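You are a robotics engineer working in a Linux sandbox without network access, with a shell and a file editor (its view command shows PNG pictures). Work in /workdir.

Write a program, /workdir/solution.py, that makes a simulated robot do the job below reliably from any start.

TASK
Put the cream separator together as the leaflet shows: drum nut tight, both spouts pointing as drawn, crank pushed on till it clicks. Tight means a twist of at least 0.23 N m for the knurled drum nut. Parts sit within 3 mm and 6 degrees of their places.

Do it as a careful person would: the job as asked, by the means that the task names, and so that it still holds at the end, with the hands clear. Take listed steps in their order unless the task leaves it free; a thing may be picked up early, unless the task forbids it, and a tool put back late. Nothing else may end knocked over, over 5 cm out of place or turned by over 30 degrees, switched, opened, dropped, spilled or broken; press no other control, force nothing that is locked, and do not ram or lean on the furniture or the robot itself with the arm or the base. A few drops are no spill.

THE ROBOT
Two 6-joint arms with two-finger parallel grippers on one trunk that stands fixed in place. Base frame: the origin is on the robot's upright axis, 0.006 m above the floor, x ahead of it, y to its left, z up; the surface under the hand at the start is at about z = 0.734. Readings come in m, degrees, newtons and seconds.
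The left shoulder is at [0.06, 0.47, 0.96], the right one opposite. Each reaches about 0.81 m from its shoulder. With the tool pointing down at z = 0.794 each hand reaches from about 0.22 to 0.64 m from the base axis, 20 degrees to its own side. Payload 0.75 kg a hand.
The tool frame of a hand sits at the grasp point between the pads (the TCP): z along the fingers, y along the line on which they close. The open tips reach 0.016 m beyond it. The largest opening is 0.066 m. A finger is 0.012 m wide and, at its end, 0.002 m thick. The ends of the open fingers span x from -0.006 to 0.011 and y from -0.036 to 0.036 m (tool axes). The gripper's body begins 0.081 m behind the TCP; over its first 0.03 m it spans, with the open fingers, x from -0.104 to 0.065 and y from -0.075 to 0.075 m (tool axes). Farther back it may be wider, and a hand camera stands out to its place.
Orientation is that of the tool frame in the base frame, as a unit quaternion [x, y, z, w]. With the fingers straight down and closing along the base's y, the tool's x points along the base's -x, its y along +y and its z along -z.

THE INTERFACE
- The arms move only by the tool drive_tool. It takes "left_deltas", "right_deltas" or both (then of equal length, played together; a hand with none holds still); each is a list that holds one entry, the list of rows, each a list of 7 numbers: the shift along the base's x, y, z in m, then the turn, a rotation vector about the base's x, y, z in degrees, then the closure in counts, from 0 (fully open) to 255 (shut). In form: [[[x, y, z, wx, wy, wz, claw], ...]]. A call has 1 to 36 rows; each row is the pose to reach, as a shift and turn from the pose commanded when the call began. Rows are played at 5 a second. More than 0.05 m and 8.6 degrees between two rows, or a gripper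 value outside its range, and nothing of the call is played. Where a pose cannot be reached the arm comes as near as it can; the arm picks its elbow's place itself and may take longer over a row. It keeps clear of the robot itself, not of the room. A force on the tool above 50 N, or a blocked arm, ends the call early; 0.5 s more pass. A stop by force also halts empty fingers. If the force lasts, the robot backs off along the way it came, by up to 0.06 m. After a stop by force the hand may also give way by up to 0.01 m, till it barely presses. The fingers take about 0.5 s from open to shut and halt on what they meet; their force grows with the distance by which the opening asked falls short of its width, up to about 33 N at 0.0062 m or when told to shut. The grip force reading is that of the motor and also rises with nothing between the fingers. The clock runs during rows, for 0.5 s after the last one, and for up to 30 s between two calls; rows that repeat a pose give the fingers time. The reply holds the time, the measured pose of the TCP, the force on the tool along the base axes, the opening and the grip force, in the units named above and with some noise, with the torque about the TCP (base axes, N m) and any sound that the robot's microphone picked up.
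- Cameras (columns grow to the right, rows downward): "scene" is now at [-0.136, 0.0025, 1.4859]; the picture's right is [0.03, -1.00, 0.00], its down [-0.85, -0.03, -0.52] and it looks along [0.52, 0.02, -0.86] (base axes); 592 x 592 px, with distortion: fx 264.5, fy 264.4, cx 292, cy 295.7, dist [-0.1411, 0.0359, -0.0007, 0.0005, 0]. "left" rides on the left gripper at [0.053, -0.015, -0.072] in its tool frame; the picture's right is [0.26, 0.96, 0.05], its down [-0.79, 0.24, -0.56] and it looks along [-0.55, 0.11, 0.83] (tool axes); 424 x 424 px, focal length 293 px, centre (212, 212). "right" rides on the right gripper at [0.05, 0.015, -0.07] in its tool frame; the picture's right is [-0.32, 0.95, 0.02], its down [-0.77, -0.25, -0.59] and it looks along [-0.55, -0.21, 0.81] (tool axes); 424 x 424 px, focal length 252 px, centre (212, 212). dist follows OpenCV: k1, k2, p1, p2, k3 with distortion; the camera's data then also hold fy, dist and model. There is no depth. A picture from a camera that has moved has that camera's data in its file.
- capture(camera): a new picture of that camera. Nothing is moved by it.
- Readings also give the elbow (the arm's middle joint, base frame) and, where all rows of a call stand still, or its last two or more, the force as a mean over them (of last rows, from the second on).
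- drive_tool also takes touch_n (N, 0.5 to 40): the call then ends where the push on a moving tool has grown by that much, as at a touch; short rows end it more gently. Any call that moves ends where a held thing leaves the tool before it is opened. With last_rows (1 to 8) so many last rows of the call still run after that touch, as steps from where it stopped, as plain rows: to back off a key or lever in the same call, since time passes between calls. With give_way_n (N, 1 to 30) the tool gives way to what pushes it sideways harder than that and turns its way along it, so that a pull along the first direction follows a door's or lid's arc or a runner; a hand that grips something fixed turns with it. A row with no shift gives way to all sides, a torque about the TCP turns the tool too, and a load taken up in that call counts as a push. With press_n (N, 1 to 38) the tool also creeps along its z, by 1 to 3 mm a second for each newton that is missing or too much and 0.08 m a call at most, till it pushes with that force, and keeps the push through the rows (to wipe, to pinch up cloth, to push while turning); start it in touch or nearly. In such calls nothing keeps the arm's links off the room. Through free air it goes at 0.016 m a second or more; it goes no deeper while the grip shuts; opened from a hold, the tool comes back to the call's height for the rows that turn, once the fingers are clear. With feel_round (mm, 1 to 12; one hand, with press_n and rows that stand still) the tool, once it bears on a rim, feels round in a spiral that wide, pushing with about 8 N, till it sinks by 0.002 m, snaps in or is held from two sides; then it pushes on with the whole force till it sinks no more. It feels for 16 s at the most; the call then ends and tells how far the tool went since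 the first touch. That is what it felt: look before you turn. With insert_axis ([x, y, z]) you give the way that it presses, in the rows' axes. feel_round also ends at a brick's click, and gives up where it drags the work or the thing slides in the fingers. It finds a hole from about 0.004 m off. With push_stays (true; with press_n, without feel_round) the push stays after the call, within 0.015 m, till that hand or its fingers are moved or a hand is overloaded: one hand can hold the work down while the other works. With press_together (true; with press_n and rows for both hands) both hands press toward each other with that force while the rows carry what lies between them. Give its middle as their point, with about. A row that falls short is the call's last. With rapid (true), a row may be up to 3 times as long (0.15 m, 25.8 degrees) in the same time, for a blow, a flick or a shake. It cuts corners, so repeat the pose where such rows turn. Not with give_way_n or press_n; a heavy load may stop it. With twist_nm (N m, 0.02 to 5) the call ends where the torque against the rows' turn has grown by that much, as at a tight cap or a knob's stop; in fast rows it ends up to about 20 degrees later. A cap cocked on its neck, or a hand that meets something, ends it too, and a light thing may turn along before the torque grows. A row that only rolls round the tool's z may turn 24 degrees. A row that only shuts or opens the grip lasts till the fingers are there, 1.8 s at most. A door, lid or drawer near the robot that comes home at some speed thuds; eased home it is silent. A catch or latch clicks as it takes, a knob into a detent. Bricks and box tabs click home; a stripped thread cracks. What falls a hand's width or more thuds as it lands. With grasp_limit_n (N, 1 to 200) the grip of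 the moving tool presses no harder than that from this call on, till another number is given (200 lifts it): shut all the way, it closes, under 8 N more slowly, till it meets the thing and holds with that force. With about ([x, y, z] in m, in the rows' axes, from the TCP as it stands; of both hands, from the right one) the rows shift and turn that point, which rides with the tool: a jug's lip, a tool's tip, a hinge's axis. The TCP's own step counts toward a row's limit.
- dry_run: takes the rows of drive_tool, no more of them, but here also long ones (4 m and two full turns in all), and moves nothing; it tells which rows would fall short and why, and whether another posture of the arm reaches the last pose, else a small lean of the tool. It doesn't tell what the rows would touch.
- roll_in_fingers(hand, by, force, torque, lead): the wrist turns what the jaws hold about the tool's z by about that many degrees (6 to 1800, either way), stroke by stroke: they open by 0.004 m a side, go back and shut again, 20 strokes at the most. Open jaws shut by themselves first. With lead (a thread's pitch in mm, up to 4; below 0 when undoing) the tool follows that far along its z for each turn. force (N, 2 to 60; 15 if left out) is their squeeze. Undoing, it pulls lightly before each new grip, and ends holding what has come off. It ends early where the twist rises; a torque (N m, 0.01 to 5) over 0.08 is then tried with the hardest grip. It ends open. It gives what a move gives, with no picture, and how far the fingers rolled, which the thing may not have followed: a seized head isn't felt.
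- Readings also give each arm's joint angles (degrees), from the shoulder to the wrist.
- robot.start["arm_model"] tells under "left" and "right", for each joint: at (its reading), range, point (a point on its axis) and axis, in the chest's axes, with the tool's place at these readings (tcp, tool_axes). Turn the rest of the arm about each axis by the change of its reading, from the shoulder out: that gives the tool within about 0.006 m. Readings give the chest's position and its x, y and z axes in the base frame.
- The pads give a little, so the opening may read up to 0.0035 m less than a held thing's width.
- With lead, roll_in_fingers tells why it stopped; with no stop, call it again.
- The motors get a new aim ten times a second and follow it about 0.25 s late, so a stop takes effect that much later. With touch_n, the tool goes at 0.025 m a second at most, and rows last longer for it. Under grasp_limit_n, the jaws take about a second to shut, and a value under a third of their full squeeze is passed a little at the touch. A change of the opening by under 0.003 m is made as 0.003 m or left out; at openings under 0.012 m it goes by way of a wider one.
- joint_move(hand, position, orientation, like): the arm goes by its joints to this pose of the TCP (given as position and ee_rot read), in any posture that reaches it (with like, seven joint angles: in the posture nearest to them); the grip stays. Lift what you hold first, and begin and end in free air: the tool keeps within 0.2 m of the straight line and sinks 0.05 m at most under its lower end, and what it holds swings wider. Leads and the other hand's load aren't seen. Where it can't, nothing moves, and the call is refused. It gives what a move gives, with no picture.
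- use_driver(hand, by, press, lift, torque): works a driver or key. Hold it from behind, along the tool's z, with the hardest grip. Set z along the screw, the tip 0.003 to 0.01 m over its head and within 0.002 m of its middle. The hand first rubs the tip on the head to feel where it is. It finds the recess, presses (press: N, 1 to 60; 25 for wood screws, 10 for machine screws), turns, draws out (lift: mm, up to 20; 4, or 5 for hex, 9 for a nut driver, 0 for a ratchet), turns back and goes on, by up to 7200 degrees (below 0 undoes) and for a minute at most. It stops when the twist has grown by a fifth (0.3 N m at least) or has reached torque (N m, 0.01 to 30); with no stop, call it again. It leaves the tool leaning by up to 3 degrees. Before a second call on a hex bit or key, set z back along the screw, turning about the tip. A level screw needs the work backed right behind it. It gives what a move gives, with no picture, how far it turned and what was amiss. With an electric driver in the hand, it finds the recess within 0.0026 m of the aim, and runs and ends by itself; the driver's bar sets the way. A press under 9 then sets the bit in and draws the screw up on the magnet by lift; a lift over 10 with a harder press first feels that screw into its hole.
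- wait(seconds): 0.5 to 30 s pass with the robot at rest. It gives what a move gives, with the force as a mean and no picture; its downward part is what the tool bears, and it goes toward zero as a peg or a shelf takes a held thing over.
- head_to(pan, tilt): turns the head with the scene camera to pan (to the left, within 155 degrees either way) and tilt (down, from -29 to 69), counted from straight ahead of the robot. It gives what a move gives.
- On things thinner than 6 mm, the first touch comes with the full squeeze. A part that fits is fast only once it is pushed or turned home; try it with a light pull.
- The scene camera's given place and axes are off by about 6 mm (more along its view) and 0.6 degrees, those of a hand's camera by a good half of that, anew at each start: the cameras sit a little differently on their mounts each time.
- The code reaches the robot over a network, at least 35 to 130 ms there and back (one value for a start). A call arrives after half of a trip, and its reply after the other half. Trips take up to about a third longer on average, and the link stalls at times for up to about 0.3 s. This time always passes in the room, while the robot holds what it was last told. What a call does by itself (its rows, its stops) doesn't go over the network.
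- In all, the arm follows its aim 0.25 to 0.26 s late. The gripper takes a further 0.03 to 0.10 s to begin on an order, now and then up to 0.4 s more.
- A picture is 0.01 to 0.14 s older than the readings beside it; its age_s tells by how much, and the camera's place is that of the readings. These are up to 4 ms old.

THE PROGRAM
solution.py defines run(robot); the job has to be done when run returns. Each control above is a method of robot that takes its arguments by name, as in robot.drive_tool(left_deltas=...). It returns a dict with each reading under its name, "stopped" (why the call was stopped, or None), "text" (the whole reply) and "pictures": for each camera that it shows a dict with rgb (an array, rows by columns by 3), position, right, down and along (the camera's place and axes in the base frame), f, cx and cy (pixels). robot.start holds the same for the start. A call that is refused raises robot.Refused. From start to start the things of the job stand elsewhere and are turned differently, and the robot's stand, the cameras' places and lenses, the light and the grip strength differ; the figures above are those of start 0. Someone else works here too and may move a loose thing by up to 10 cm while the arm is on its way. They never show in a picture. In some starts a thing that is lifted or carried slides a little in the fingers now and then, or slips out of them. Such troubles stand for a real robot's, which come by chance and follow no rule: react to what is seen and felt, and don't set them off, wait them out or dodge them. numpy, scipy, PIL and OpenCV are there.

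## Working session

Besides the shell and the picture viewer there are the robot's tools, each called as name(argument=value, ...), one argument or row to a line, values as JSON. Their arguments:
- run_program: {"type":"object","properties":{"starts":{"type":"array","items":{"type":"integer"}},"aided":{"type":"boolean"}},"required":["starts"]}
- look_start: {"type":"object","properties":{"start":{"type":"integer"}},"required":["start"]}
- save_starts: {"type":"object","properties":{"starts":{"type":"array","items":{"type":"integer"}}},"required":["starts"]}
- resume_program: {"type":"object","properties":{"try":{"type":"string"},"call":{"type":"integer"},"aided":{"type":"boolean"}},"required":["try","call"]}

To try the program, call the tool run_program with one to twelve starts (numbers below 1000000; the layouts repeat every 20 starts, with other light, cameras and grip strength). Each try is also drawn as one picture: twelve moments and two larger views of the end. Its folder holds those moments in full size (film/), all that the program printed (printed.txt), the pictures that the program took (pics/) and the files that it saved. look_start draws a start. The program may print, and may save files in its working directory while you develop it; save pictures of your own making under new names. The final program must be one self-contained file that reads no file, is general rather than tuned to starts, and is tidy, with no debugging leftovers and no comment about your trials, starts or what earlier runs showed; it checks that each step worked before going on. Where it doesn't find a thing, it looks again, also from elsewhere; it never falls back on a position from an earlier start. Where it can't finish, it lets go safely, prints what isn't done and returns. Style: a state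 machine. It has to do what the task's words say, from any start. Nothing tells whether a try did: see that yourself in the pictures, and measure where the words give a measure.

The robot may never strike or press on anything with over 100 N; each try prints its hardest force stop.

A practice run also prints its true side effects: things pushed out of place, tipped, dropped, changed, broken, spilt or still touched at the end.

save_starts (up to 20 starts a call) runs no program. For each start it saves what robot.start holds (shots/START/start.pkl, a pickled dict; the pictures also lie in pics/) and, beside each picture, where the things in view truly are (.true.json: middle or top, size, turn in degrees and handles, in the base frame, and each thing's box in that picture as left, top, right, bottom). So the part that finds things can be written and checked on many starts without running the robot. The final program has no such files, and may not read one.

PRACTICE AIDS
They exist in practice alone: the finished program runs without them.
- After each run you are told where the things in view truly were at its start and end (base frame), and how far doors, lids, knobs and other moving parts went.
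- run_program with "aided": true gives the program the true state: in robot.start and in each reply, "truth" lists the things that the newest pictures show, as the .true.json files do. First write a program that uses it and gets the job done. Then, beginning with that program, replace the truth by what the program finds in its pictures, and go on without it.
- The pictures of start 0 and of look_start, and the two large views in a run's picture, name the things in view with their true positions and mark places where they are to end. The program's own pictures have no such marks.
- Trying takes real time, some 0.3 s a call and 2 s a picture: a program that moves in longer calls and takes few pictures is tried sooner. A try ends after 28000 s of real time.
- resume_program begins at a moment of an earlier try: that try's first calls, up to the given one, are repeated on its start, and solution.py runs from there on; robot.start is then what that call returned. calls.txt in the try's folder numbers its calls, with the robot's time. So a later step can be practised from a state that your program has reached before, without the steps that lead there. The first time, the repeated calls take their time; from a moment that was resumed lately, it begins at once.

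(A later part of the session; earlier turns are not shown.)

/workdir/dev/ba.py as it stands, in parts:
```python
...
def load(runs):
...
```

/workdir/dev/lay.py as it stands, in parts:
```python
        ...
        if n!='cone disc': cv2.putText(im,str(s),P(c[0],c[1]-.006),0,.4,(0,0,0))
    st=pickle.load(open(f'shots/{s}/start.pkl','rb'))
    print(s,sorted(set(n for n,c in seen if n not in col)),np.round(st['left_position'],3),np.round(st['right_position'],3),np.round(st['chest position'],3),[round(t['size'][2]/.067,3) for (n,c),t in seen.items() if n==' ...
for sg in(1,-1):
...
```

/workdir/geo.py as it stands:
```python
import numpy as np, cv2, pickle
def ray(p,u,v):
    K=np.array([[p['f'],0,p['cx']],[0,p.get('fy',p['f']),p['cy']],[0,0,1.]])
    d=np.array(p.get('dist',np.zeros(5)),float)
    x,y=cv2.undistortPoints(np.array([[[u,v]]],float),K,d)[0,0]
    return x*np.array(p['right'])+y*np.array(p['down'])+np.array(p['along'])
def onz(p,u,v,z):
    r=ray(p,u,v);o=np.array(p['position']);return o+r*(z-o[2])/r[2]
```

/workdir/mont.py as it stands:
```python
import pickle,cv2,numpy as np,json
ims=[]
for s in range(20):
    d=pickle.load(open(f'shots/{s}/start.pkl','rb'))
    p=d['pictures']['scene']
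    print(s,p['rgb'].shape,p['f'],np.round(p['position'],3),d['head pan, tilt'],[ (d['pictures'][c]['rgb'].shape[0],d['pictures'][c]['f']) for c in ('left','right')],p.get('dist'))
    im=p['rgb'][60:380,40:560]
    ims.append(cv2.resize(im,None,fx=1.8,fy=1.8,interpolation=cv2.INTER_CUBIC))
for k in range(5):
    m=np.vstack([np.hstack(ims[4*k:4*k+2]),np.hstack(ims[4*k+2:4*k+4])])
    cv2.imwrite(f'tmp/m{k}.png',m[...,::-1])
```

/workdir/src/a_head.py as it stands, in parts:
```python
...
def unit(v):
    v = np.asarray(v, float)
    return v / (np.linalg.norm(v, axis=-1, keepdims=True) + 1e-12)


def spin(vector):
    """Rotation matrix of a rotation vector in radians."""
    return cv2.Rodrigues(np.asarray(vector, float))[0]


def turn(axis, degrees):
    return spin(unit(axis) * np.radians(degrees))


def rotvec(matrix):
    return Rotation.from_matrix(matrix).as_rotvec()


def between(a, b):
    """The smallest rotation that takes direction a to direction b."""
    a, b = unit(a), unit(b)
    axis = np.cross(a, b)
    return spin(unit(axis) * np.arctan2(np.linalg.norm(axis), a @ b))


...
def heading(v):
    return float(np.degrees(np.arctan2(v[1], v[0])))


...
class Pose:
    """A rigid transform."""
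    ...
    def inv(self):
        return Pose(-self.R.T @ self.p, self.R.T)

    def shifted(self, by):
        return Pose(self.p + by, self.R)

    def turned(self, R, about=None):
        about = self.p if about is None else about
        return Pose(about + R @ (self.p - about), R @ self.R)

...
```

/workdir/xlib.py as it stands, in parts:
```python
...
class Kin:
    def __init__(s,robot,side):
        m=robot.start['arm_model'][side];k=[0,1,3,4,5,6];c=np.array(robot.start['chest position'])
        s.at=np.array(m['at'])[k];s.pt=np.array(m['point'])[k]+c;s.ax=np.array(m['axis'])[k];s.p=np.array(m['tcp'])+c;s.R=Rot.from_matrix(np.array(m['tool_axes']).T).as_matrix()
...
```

View /workdir/tmp/a.png

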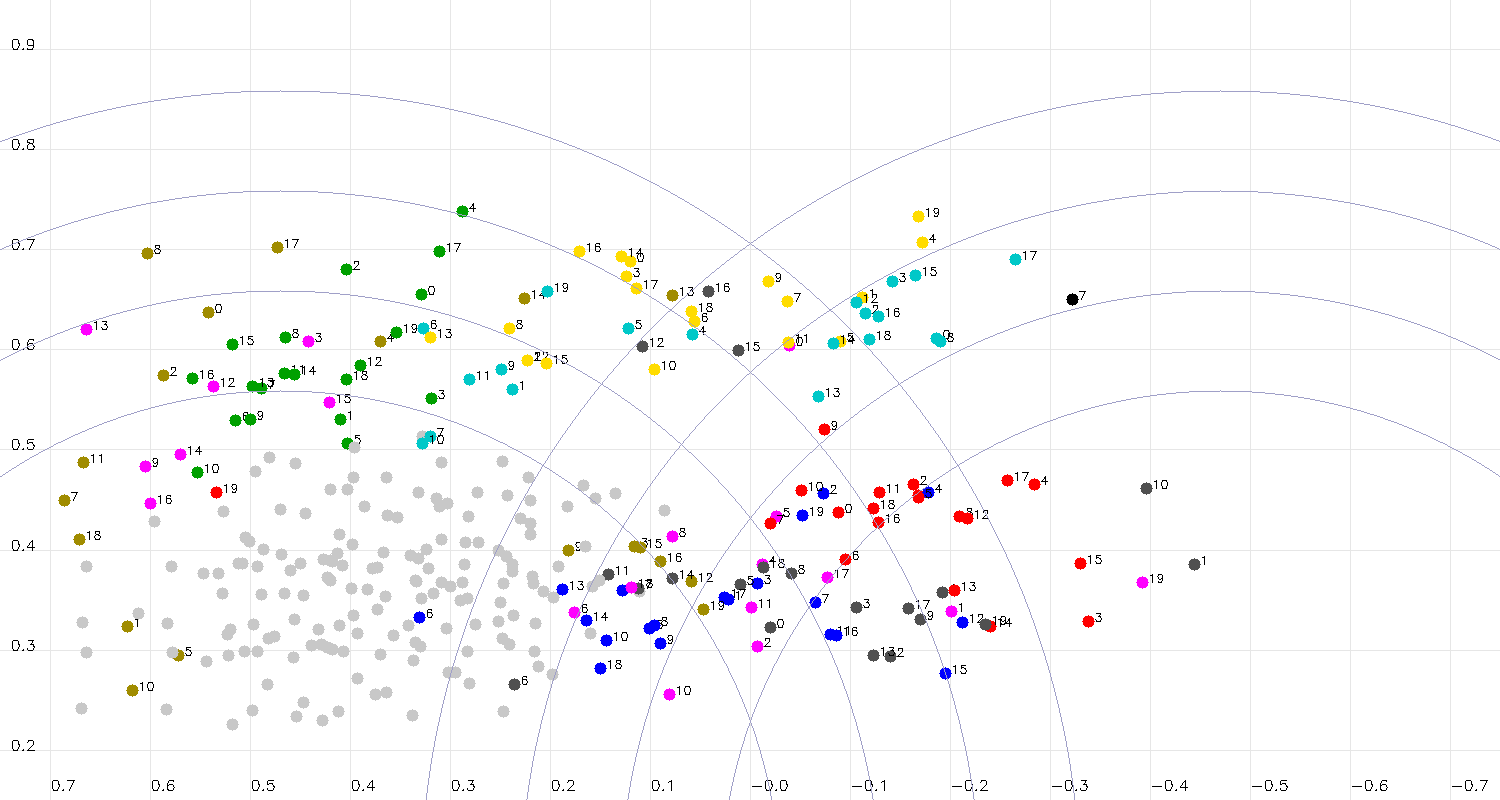

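```bash
cd /workdir; cat > dev/t1.py <<'E'
import pickle,numpy as np,cv2
L=pickle.load(open('runs/004_start0/log.pkl','rb'))
e=[e for e in L if e['kind']=='pic' and e['side']=='left'][3]
for k,v in e['r'].items():
    if k!='truth': print(k,repr(v))
print({k:v for k,v in e['pic'].items() if k!='rgb'})
print(L[0]['r']['arm_model'])
ims=[]
for s in range(20):
    p=pickle.load(open(f'shots/{s}/start.pkl','rb'))['pictures']['scene']
    if s==0: print({k:v for k,v in p.items() if k!='rgb'})
    x,y=np.meshgrid(np.arange(.95,.15,-.004),np.arange(.8,-.8,-.004),indexing='ij')
    W=np.dstack([x,y,x*0+.76]).reshape(-1,3);R=np.array([p['right'],p['down'],p['along']])
    uv=cv2.projectPoints((W-p['position'])@R.T,np.zeros(3),np.zeros(3),np.array([[p['f'],0,p['cx']],[0,p.get('fy',p['f']),p['cy']],[0,0,1]]),np.array(p.get('dist',[0]*5),float))[0].reshape(*x.shape,2).astype(np.float32)
    im=cv2.remap(p['rgb'],uv[...,0],uv[...,1],cv2.INTER_LINEAR);f=im.astype(np.float32)
    red=np.clip(((f[...,0]-f[...,1])/(f[...,0]+f[...,1]+10)-.15)/.2,0,1)
    b=cv2.GaussianBlur(red,(0,0),10);i,j=np.unravel_index(b.argmax(),b.shape);print(s,round(x[i,j],3),round(y[i,j],3),round(float(b.max()),2))
    im=im[...,::-1].copy();cv2.circle(im,(int(j),int(i)),3,(0,255,0),-1);cv2.putText(im,str(s),(3,14),0,.5,(0,255,255));ims.append(im)
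cv2.imwrite('tmp/a.png',np.vstack([np.hstack(ims[i:i+4]) for i in range(0,20,4)]))
E
python dev/t1.py
```

```text
stopped None
text "time_s: 20.9\nleft_position: [0.3283, 0.1325, 1.0524]\nleft_ee_rot: [0.434, 0.901, -0.007, -0.003]\nleft_force: [-8.8, 11.7, -7.0]\nleft_mean force: [-8.27, 10.66, -5.89]\nleft_ft_torque: [-0.26, -0.07, -0.03]\nleft_opening: 0.0659\nleft_grasp_force: 0.1\nleft_joint angles: [51.1, 14.3, 0.0, 72.6, 0.9, 93.1, -0.4]\nleft_elbow: [0.143, 0.367, 1.2359]\nright_position: [0.2487, -0.5599, 1.157]\nright_ee_rot: [0.221, 0.975, 0.007, 0.003]\nright_force: [-5.4, 4.1, -10.3]\nright_mean force: [-6.1, 4.24, -11.11]\nright_ft_torque: [-0.2, -0.21, -0.02]\nright_opening: 0.0659\nright_grasp_force: 0.0\nright_joint angles: [-26.4, -25.3, 0.0, 95.8, 1.0, 109.4, -0.7]\nright_elbow: [-0.0062, -0.4372, 1.257]\nleft joints allow a turn about the tool's z of: [170.0, -170.0]\nchest position: [0.0, -0.0001, 0.9599]\nchest axes: [[1.0, 0.0, 0.0], [0.0, 1.0, 0.0], [0.0, 0.0, 1.0]]\nhead pan, tilt: [0.0, 45.1]"
time_s 20.9
left_position [0.3283, 0.1325, 1.0524]
left_ee_rot [0.434, 0.901, -0.007, -0.003]
left_force [-8.8, 11.7, -7.0]
left_mean force [-8.27, 10.66, -5.89]
left_ft_torque [-0.26, -0.07, -0.03]
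left_opening 0.0659
left_grasp_force 0.1
left_joint angles [51.1, 14.3, 0.0, 72.6, 0.9, 93.1, -0.4]
left_elbow [0.143, 0.367, 1.2359]
right_position [0.2487, -0.5599, 1.157]
right_ee_rot [0.221, 0.975, 0.007, 0.003]
right_force [-5.4, 4.1, -10.3]
right_mean force [-6.1, 4.24, -11.11]
right_ft_torque [-0.2, -0.21, -0.02]
right_opening 0.0659
right_grasp_force 0.0
right_joint angles [-26.4, -25.3, 0.0, 95.8, 1.0, 109.4, -0.7]
right_elbow [-0.0062, -0.4372, 1.257]
left joints allow a turn about the tool's z of [170.0, -170.0]
chest position [0.0, -0.0001, 0.9599]
chest axes [[1.0, 0.0, 0.0], [0.0, 1.0, 0.0], [0.0, 0.0, 1.0]]
head pan, tilt [0.0, 45.1]
{'position': array([0.2853, 0.1652, 1.1243]), 'right': array([ 0.5927,  0.803 , -0.0619]), 'down': array([ 0.6898, -0.4663,  0.5539]), 'along': array([ 0.4159, -0.371 , -0.8303]), 'f': 293.4, 'cx': 212.0, 'cy': 212.0, 'age_s': 0.032}
{'left': {'at': [50.16, 8.74, 0.0, 68.27, -0.05, 103.68, 50.04], 'range': [[-175.0, 175.0], [-104.0, 70.0], [0.0, 0.0], [2.0, 178.0], [-175.0, 175.0], [-105.0, 126.0], [-175.0, 175.0]], 'point': [[0.06, 0.47, -0.0481], [0.06, 0.47, 0.0], [0.06, 0.47, 0.0], [0.1269, 0.3898, 0.2875], [0.2518, 0.2402, 0.3324], [0.3142, 0.1653, 0.3549], [0.3134, 0.1664, 0.2501]], 'axis': [[0.0, 0.0, -1.0], [0.7679, 0.6406, 0.0], [0.0, 0.0, 0.0], [0.7679, 0.6406, 0.0], [-0.6242, 0.7482, -0.2247], [0.7677, 0.6408, 0.0008], [0.0071, -0.0098, 0.9999]], 'slides': [False, False, False, False, False, False, False], 'tcp': [0.3128, 0.1673, 0.1552], 'tool_axes': [[-1.0, 0.001, 0.0063], [0.0011, 1.0, 0.0098], [-0.0063, 0.0098, -0.9999]]}, 'right': {'at': [60.27, 17.75, 0.0, 55.52, 0.03, 107.64, 60.2], 'range': [[-175.0, 175.0], [-104.0, 70.0], [0.0, 0.0], [2.0, 178.0], [-175.0, 175.0], [-105.0, 126.0], [-175.0, 175.0]], 'point':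 [[0.06, -0.47, -0.048], [0.06, -0.47, 0.0], [0.06, -0.47, 0.0], [0.1335, -0.3413, 0.2676], [0.2285, -0.175, 0.3251], [0.276, -0.0918, 0.3539], [0.2751, -0.0933, 0.2492]], 'axis': [[0.0, 0.0, 1.0], [-0.8684, 0.4959, 0.0], [0.0, 0.0, 0.0], [-0.8684, 0.4959, 0.0], [0.4749, 0.8316, 0.2879], [-0.8684, 0.4958, 0.0005], [-0.0083, -0.0135, -0.9999]], 'slides': [False, False, False, False, False, False, False], 'tcp': [0.2744, -0.0945, 0.1542], 'tool_axes': [[-1.0, -0.0006, 0.0075], [-0.0007, 0.9999, -0.0135], [-0.0075, -0.0135, -0.9999]]}}
{'position': array([-0.136 ,  0.0025,  1.4859]), 'right': array([ 0.034 , -0.9994,  0.    ]), 'down': array([-0.8549, -0.0291, -0.5179]), 'along': array([ 0.5176,  0.0176, -0.8554]), 'f': 264.5, 'cx': 292.0, 'cy': 295.7, 'fy': 264.4, 'dist': array([-0.1411,  0.0359, -0.0007,  0.0005,  0.    ]), 'model': 'radial', 'age_s': 0.026}
0 0.538 0.036 0.63
1 0.542 0.056 0.61
2 0.526 0.048 0.69
3 0.582 0.012 0.6
4 0.538 -0.076 0.66
5 0.454 0.084 0.72
6 0.49 0.244 0.7
7 0.482 0.132 0.57
8 0.53 0.028 0.79
9 0.51 0.1 0.66
10 0.43 0.12 0.75
11 0.546 0.132 0.75
12 0.498 0.012 0.7
13 0.526 0.136 0.68
14 0.51 0.168 0.73
15 0.526 0.06 0.54
16 0.586 0.08 0.47
17 0.574 -0.064 0.63
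18 0.474 0.076 0.71
19 0.59 -0.016 0.68
```

View /workdir/tmp/a.png

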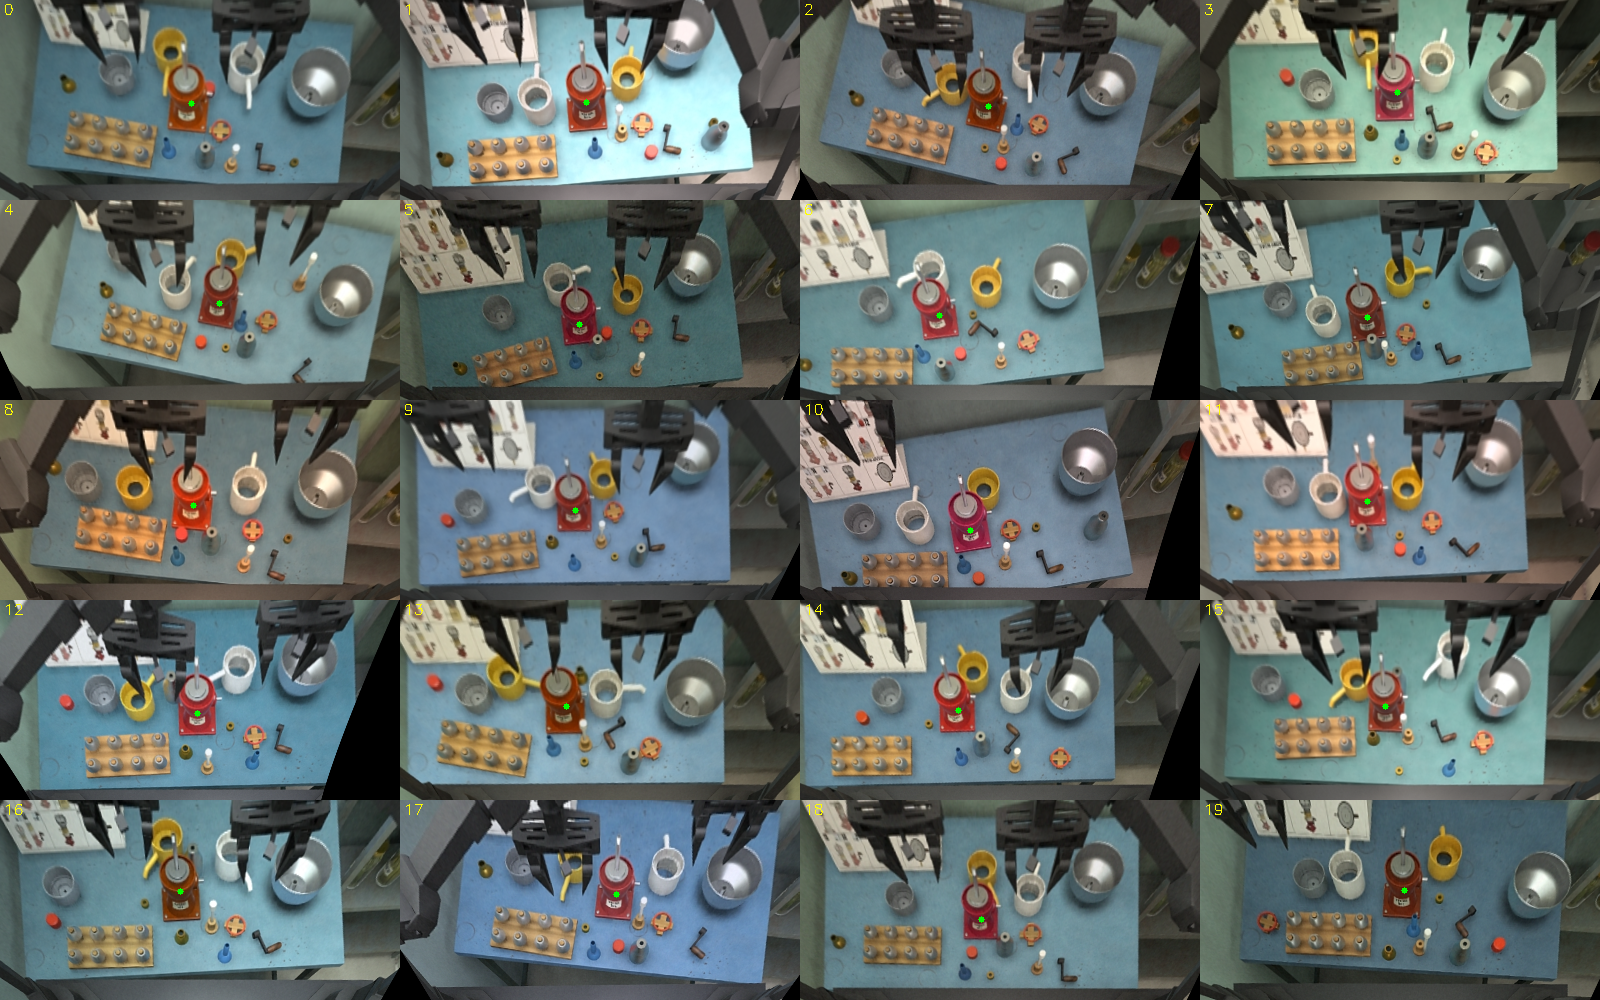

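```bash
cd /workdir; mkdir -p old; mv xlib.py x_*.py geo.py mont.py old/; cp src/a_head.py old/a_head.py
cat > src/b_arm.py <<'E'


# ---------------------------------------------------------------- arms

class Arm:
    """One arm: kinematics, its calibration, and moves that allow for sag and joint friction."""

    def __init__(self, robot, side):
        self.robot, self.side = robot, side
        self.sign = 1 if side == "left" else -1
        model = robot.start["arm_model"][side]
        chest = np.array(robot.start["chest position"])
        points = np.array([model["point"][1], model["point"][3], model["point"][5], model["tcp"]]) + chest
        self.shoulder = points[0]
        self.links = np.linalg.norm(np.diff(points, axis=0), axis=1)
        tool = Pose(points[3], Rotation.from_matrix(np.transpose(model["tool_axes"])).as_matrix())
        self.mount = tool.inv() @ camera_pose(robot.start["pictures"][side])
        self.grip = 0
        self.q = np.zeros(6)
        self.read(robot.start)
        self.aim = self.q.copy()

    def frames(self, q):
        """The frame after each joint, and last the tool's."""
        frame, out = Pose(self.shoulder), []
        for axis, value, length in zip((Z, Y, Y, X, Y, X), q, (0, 0, self.links[0], self.links[1], 0, 0)):
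            frame = frame @ Pose(X * length, spin(axis * value))
            out.append(frame)
        return out + [frame @ Pose(X * self.links[2], turn(Y, 90))]

    def forward(self, q):
        return self.frames(q)[-1]

    def inverse(self, pose, near=np.zeros(6)):
        upper, fore, hand = self.links
        d = pose.p - hand * pose.axis - self.shoulder
        bend = np.arccos(np.clip((d @ d - upper ** 2 - fore ** 2) / (2 * upper * fore), -1, 1))
        lift = np.arctan2(d[2], np.hypot(d[0], d[1])) + np.arctan2(fore * np.sin(bend), upper + fore * np.cos(bend))
        waist = np.arctan2(d[1], d[0])
        m = (spin(Z * waist) @ spin(Y * (bend - lift))).T @ pose.R @ turn(Y, -90)
        roll = near[3] + (np.arctan2(m[1, 0], -m[2, 0]) - near[3] + np.pi / 2) % np.pi - np.pi / 2
        m = spin(-X * roll) @ m
        twist = near[5] + (np.arctan2(-m[1, 2], m[1, 1]) - near[5] + np.pi) % (2 * np.pi) - np.pi
        return np.array([waist, -lift, bend, roll, np.arctan2(-m[2, 0], m[0, 0]), twist])

    def read(self, reply):
        self.reading = Pose(reply[self.side + "_position"], Rotation.from_quat(reply[self.side + "_ee_rot"]).as_matrix())
        self.q = self.inverse(self.reading, self.q)
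        self.opening = reply[self.side + "_opening"]

    def attitude(self, at, lean, swing=0.0, roll=0.0):
        return turn(Z, heading(np.subtract(at, self.shoulder)) + swing) @ turn(Y, 180 - lean) @ turn(Z, roll)

    def sync(self, pose):
        self.read(self.robot.joint_move(hand=self.side, position=pose.p.tolist(), orientation=Rotation.from_matrix(pose.R).as_quat().tolist()))
        self.aim = self.inverse(pose)

    def go(self, q, hold=1):
        a, b = self.forward(self.aim), self.forward(q)
        n = int(max(np.linalg.norm(a.p - b.p) / 0.035, np.degrees(np.linalg.norm(rotvec(a.R.T @ b.R))) / 6, np.degrees(abs(q - self.aim).max()) / 6)) + 1
        path = [self.aim + (q - self.aim) * min(k / n, 1) for k in range(1, n + 1 + hold)]
        for i in range(0, len(path), 36):
            a = self.forward(self.aim)
            rows = [[*(b.p - a.p).tolist(), *np.degrees(rotvec(b.R @ a.R.T)).tolist(), self.grip] for b in map(self.forward, path[i:i + 36])]
            self.read(self.robot.drive_tool(**{self.side + "_deltas": [rows]}))
            self.aim = path[i:i + 36][-1]
        note(kind="go", side=self.side, aim=self.aim, q=self.q)


def camera_pose(picture):
    axes = np.transpose([picture["right"], picture["down"], picture["along"]])
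    return Pose(picture["position"], Rotation.from_matrix(axes).as_matrix())
E
cat > dev/harness.py <<'E'


# ---- development harness
import pickle as _pickle, traceback as _tb, time as _time
_LOG = []
def note(**k): _LOG.append(k)
class _Spy:
    def __init__(s, r): s._r = r; s.start = r.start; s.Refused = r.Refused; s.n = 0
    def __getattr__(s, name):
        def call(**k):
            s.n += 1
            r = getattr(s._r, name)(**k)
            note(kind='call', n=s.n, name=name, args=k, r={a: b for a, b in r.items()})
            return r
        return call
_run = run
def run(robot):
    _LOG.clear(); note(kind='start', r=dict(robot.start)); t = _time.time()
    try: _run(_Spy(robot))
    except Exception: print(_tb.format_exc())
    _pickle.dump(_LOG, open('log.pkl', 'wb')); print('wall', round(_time.time() - t), 'cpu', round(_time.process_time()))
E
cat > dev/x_survey.py <<'E'

def run(robot):
    arms=[Arm(robot,s) for s in('left','right')]
    def snap(name,tag):
        robot.capture(camera=name); _LOG[-1]['tag']=tag; _LOG[-1]['opening']={a.side:a.opening for a in arms}
    def park(a):
        p=a.shoulder+[.2,.1*a.sign,.19]; return Pose(p,a.attitude(p,0))
    for a in arms:
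        a.sync(park(a)); a.go(a.aim)
    robot.head_to(pan=0,tilt=48); snap('scene','scene')
    p=_LOG[-1]['r']['pictures']['scene']
    x,y=np.meshgrid(np.arange(.8,.25,-.004),np.arange(.5,-.5,-.004),indexing='ij')
    W=np.dstack([x,y,x*0+.79]).reshape(-1,3);R=np.array([p['right'],p['down'],p['along']])
    uv=cv2.projectPoints((W-p['position'])@R.T,np.zeros(3),np.zeros(3),np.array([[p['f'],0,p['cx']],[0,p.get('fy',p['f']),p['cy']],[0,0,1]]),np.array(p.get('dist',[0]*5),float))[0].reshape(*x.shape,2).astype(np.float32)
    f=cv2.remap(p['rgb'],uv[...,0],uv[...,1],cv2.INTER_LINEAR).astype(np.float32)
    red=np.clip(((f[...,0]-f[...,1])/(f[...,0]+f[...,1]+10)-.15)/.2,0,1)
    b=cv2.GaussianBlur(red,(0,0),10);i,j=np.unravel_index(b.argmax(),b.shape);B=np.array([x[i,j],y[i,j],.84])
    for a in arms:
        sg=a.sign
        def look(t,az,dip,dist,cant,tag):
            # camera looks at t along heading az, dipping by dip; drawn back toward the shoulder if out of reach
            d=turn(Z,az)@turn(Y,dip)@X
            R=turn(Z,az)@turn(Y,dip+123)
            R=turn(d,cant)@between(R@a.mount.R@[0,-.1,1],d)@R
            T=Pose(t-d*dist-R@a.mount.p,R)
            for k in range(30):
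                w=T.p-a.links[2]*T.axis-a.shoulder;over=np.linalg.norm(w)-.585
                if over<.001: break
                T=T.shifted(-unit(w*[1,1,0])*over);c=T(a.mount.p)
                T=T.turned(between(T.R@a.mount.R@[0,-.1,1],t-c),c)
            if T.p[2]<1.04: T=T.shifted(Z*(1.04-T.p[2]))
            a.go(a.inverse(T)); snap(a.side,tag)
        def area(x,y,az,dip=68):
            t=np.array([x,y,.75]);look(t,heading(t-a.shoulder)+az,dip,.42,0,'area')
        h=heading(B-a.shoulder)
        for g in(255,128,0):
            if g==255: area(.36,B[1]+.48*sg,0)
            a.grip=g;a.go(a.aim,3)
            if g: snap(a.side,'finger')
        area(.62,B[1]+.46*sg,0,60)
        area(B[0]+.14,B[1]+.2*sg,25*sg,60)
        look(B,-105*sg,50,.36,0,'body')
        area(B[0]+.12,B[1],-25*sg,65)
        look(B,h-15*sg,45,.32,-30*sg,'body')
        look(B,h,68,.32,0,'body')
        look(B,h+15*sg,45,.32,30*sg,'body')
        look(B,0,52,.36,0,'body')
        area(.33,B[1],-20*sg,75)
        area(.35,B[1]+.24*sg,-90*sg,70)
        a.go(a.inverse(park(a)))
E
cat src/a_head.py src/b_arm.py dev/x_survey.py dev/harness.py > solution.py
cat > dev/fake.py <<'E'
import sys,pickle,os
sys.path.insert(0,'/workdir');os.chdir('/workdir/tmp')
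import solution as S,numpy as np
from scipy.spatial.transform import Rotation as Rot
class Fake:
    Refused=RuntimeError
    def __init__(s,i): s.start=pickle.load(open(f'/workdir/shots/{i}/start.pkl','rb'));s.r=dict(s.start);s.rows=0
    def joint_move(s,hand,position,orientation,**k): s.r[hand+'_position']=position;s.r[hand+'_ee_rot']=orientation;return dict(s.r)
    def head_to(s,**k): return s.r
    def capture(s,camera): return s.r
    def drive_tool(s,**k):
        for h in('left','right'):
            if h+'_deltas' in k:
                R=np.array([[0]*7]+k[h+'_deltas'][0]);s.rows+=len(R)-1
                assert np.linalg.norm(np.diff(R[:,:3],axis=0),axis=1).max()<.05
                r=Rot.from_rotvec(R[:,3:6],degrees=True);assert np.degrees((r[1:]*r[:-1].inv()).magnitude()).max()<8.6
                s.r[h+'_position']=s.r[h+'_position']+R[-1,:3];s.r[h+'_ee_rot']=(r[-1]*Rot.from_quat(s.r[h+'_ee_rot'])).as_quat()
        return dict(s.r)
for i in range(20):
    f=Fake(i);S.run(f);A={s:S.Arm(f,s) for s in('left','right')}
    if i in(6,17):
      print(f.rows,np.degrees(A['left'].q),np.degrees(A['right'].q),f.start['left_joint angles'],f.start['right_joint angles'])
      for e in S._LOG:
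        if e['kind']=='go': print(e['side'],np.round(np.degrees(e['aim'])),np.round(A[e['side']].forward(e['aim']).p,2))
E
python dev/fake.py | grep -v ^wall
```

```text
303 [ 6.54898193e-01 -9.04084843e+01  7.62462839e+01  6.77137220e-03
  1.04735116e+02  6.56587755e-01] [-1.66779529e-01 -9.82095745e+01  7.98726230e+01  1.20632280e-01
  1.08680790e+02  1.00698364e-01] [-0.7, -11.5, 0.0, 87.3, 0.0, 104.8, -0.7] [-0.1, -19.3, 0.0, 90.9, 0.1, 108.8, 0.1]
left [  27. -102.   84.    0.  108.    0.] [0.26 0.57 1.15]
right [ -27. -102.   84.    0.  108.   -0.] [ 0.26 -0.57  1.15]
left [ 45. -88.  91.  -6. 101.   9.] [0.26 0.64 1.06]
left [ 45. -88.  91.  -6. 101.   9.] [0.26 0.64 1.06]
left [ 45. -88.  91.  -6. 101.   9.] [0.26 0.64 1.06]
left [ 45. -88.  91.  -6. 101.   9.] [0.26 0.64 1.06]
left [ 26. -60.  57.  -7.  98.   8.] [0.46 0.64 1.04]
left [ -9. -71.  74.  -8.  88. -26.] [0.45 0.38 1.04]
left [ -6. -52.  43.  -4. 106. 103.] [0.51 0.4  1.05]
left [-16. -49.  39.  -0. 112.  37.] [0.5  0.35 1.05]
left [ -4. -88.  98. -28.  85.  27.] [0.35 0.36 1.04]
left [-26. -66.  64.  -6. 105.   7.] [0.39 0.28 1.06]
left [-46. -91.  97.  15.  80.  -5.] [0.31 0.28 1.04]
left [-42. -89.  92.  -3.  80. -37.] [0.3  0.24 1.05]
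left [-35. -80.  81.   2. 110.  30.] [0.29 0.31 1.07]
left [ 12. -85.  87.  16.  92. 105.] [0.35 0.59 1.06]
left [  27. -102.   84.    0.  108.    0.] [0.26 0.57 1.15]
right [ 32. -92.  93.   6.  94.  -8.] [ 0.28 -0.31  1.06]
right [ 32. -92.  93.   6.  94.  -8.] [ 0.28 -0.31  1.06]
right [ 32. -92.  93.   6.  94.  -8.] [ 0.28 -0.31  1.06]
right [ 32. -92.  93.   6.  94.  -8.] [ 0.28 -0.31  1.06]
right [ 20. -60.  56.   6.  90.  -7.] [ 0.49 -0.29  1.04]
right [ 47. -46.  33.   4.  89.  24.] [ 0.42 -0.05  1.05]
right [ 47. -51.  40.  12.  79. -52.] [ 0.42 -0.03  1.08]
right [ 48. -53.  41.   4.  82. -29.] [ 0.42 -0.06  1.08]
right [ 48. -43.  36.  27.  75.  -7.] [0.4  0.03 1.04]
right [ 58. -56.  44.   6.  79.  -6.] [0.33 0.   1.09]
right [ 68. -44.  36. -13.  74.  -8.] [0.32 0.07 1.04]
right [ 71. -50.  41.  -4.  69.  54.] [0.26 0.09 1.08]
right [ 66. -53.  36.   1.  96. -23.] [ 0.26 -0.    1.1 ]
right [ 51. -47.  32.  -7. 102. -98.] [ 0.4  -0.09  1.07]
right [ -27. -102.   84.    0.  108.   -0.] [ 0.26 -0.57  1.15]
301 [-6.09093089e+01 -5.56800016e+01  3.82545552e+01  3.64632707e-02
  1.08193354e+02 -6.07835647e+01] [ 38.99294023 -77.485563    68.75524823  -0.1423591   99.28574768
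  38.85605885] [60.9, 23.1, 0.0, 49.5, 0.0, 108.2, 60.8] [39.0, 1.3, 0.0, 79.9, -0.1, 99.3, 38.9]
left [  27. -102.   84.    0.  108.    0.] [0.26 0.57 1.15]
right [ -27. -102.   84.    0.  108.   -0.] [ 0.26 -0.57  1.15]
left [  -2. -104.  104.   -8.  102.   12.] [0.24 0.44 1.06]
left [  -2. -104.  104.   -8.  102.   12.] [0.24 0.44 1.06]
left [  -2. -104.  104.   -8.  102.   12.] [0.24 0.44 1.06]
left [  -2. -104.  104.   -8.  102.   12.] [0.24 0.44 1.06]
left [ -3. -68.  69.  -9.  93.  10.] [0.46 0.42 1.04]
left [-32. -45.  32. -10.  97. -23.] [0.49 0.16 1.05]
left [-31. -49.  37.  -9.  93.  69.] [0.49 0.17 1.06]
left [-35. -51.  37.  -4.  96.  32.] [0.47 0.16 1.07]
left [-33. -35.  20. -31.  99.   6.] [0.47 0.08 1.04]
left [-45. -52.  39.  -9.  95.   8.] [0.4  0.09 1.08]
left [-56. -37.  19.  11.  99.  10.] [0.4  0.03 1.04]
left [-59. -47.  33.  -2.  85. -46.] [ 0.35 -0.02  1.07]
left [-59. -47.  29.  -2. 119.  26.] [0.29 0.07 1.08]
left [-37. -61.  56.  15. 103. 106.] [0.42 0.26 1.07]
left [  27. -102.   84.    0.  108.    0.] [0.26 0.57 1.15]
right [ -21. -104.  105.    7.  102.  -12.] [ 0.24 -0.52  1.06]
right [ -21. -104.  105.    7.  102.  -12.] [ 0.24 -0.52  1.06]
right [ -21. -104.  105.    7.  102.  -12.] [ 0.24 -0.52  1.06]
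right [ -21. -104.  105.    7.  102.  -12.] [ 0.24 -0.52  1.06]
right [-10. -69.  70.   8.  93. -10.] [ 0.45 -0.51  1.04]
right [ 23. -46.  35.   9. 100.  26.] [ 0.52 -0.25  1.04]
right [ 22. -47.  34.   7.  99. -80.] [ 0.53 -0.26  1.05]
right [ 27. -48.  34.   3. 103. -33.] [ 0.5  -0.23  1.06]
right [ 23. -58.  60.  30.  87. -16.] [ 0.45 -0.2   1.04]
right [ 37. -48.  34.   8. 106.  -6.] [ 0.43 -0.15  1.06]
right [ 50. -60.  58. -13.  86.  -4.] [ 0.4  -0.13  1.04]
right [ 51. -52.  43.   2.  91.  46.] [ 0.38 -0.06  1.05]
right [ 52. -52.  41.  -0. 122. -29.] [ 0.31 -0.15  1.07]
right [  20.  -76.   76.  -15.   95. -105.] [ 0.41 -0.4   1.06]
right [ -27. -102.   84.    0.  108.   -0.] [ 0.26 -0.57  1.15]
```

```bash
cd /workdir; python - <<'E'
s=open('dev/x_survey.py').read()
s=s.replace("[.2,.1*a.sign,.19]","[.2,.08*a.sign,.19]")
s=s.replace("""        look(B,0,52,.36,0,'body')
""","""        for sw,ln in((-18,45),(18,30)):
            p=B-turn(Z,h+sw*sg)@X*.21;p[2]=1.04;a.go(a.inverse(Pose(p,turn(Z,h+sw*sg)@turn(Y,180-ln))));snap(a.side,'body')
        look(B,0,52,.36,0,'body')
""")
open('dev/x_survey.py','w').write(s)
E
cat src/a_head.py src/b_arm.py dev/x_survey.py dev/harness.py > solution.py; python dev/fake.py | grep -v ^wall | sed -n '13,16p;29,32p'
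```

```text
left [-16. -49.  39.  -0. 112.  37.] [0.5  0.35 1.05]
left [ -4. -88.  98. -28.  85.  27.] [0.35 0.36 1.04]
left [-26. -66.  64.  -6. 105.   7.] [0.39 0.28 1.06]
left [-46. -91.  97.  15.  80.  -5.] [0.31 0.28 1.04]
right [ 47. -51.  40.  12.  79. -52.] [ 0.42 -0.03  1.08]
right [ 48. -53.  41.   4.  82. -29.] [ 0.42 -0.06  1.08]
right [ 48. -43.  36.  27.  75.  -7.] [0.4  0.03 1.04]
right [ 58. -56.  44.   6.  79.  -6.] [0.33 0.   1.09]
```

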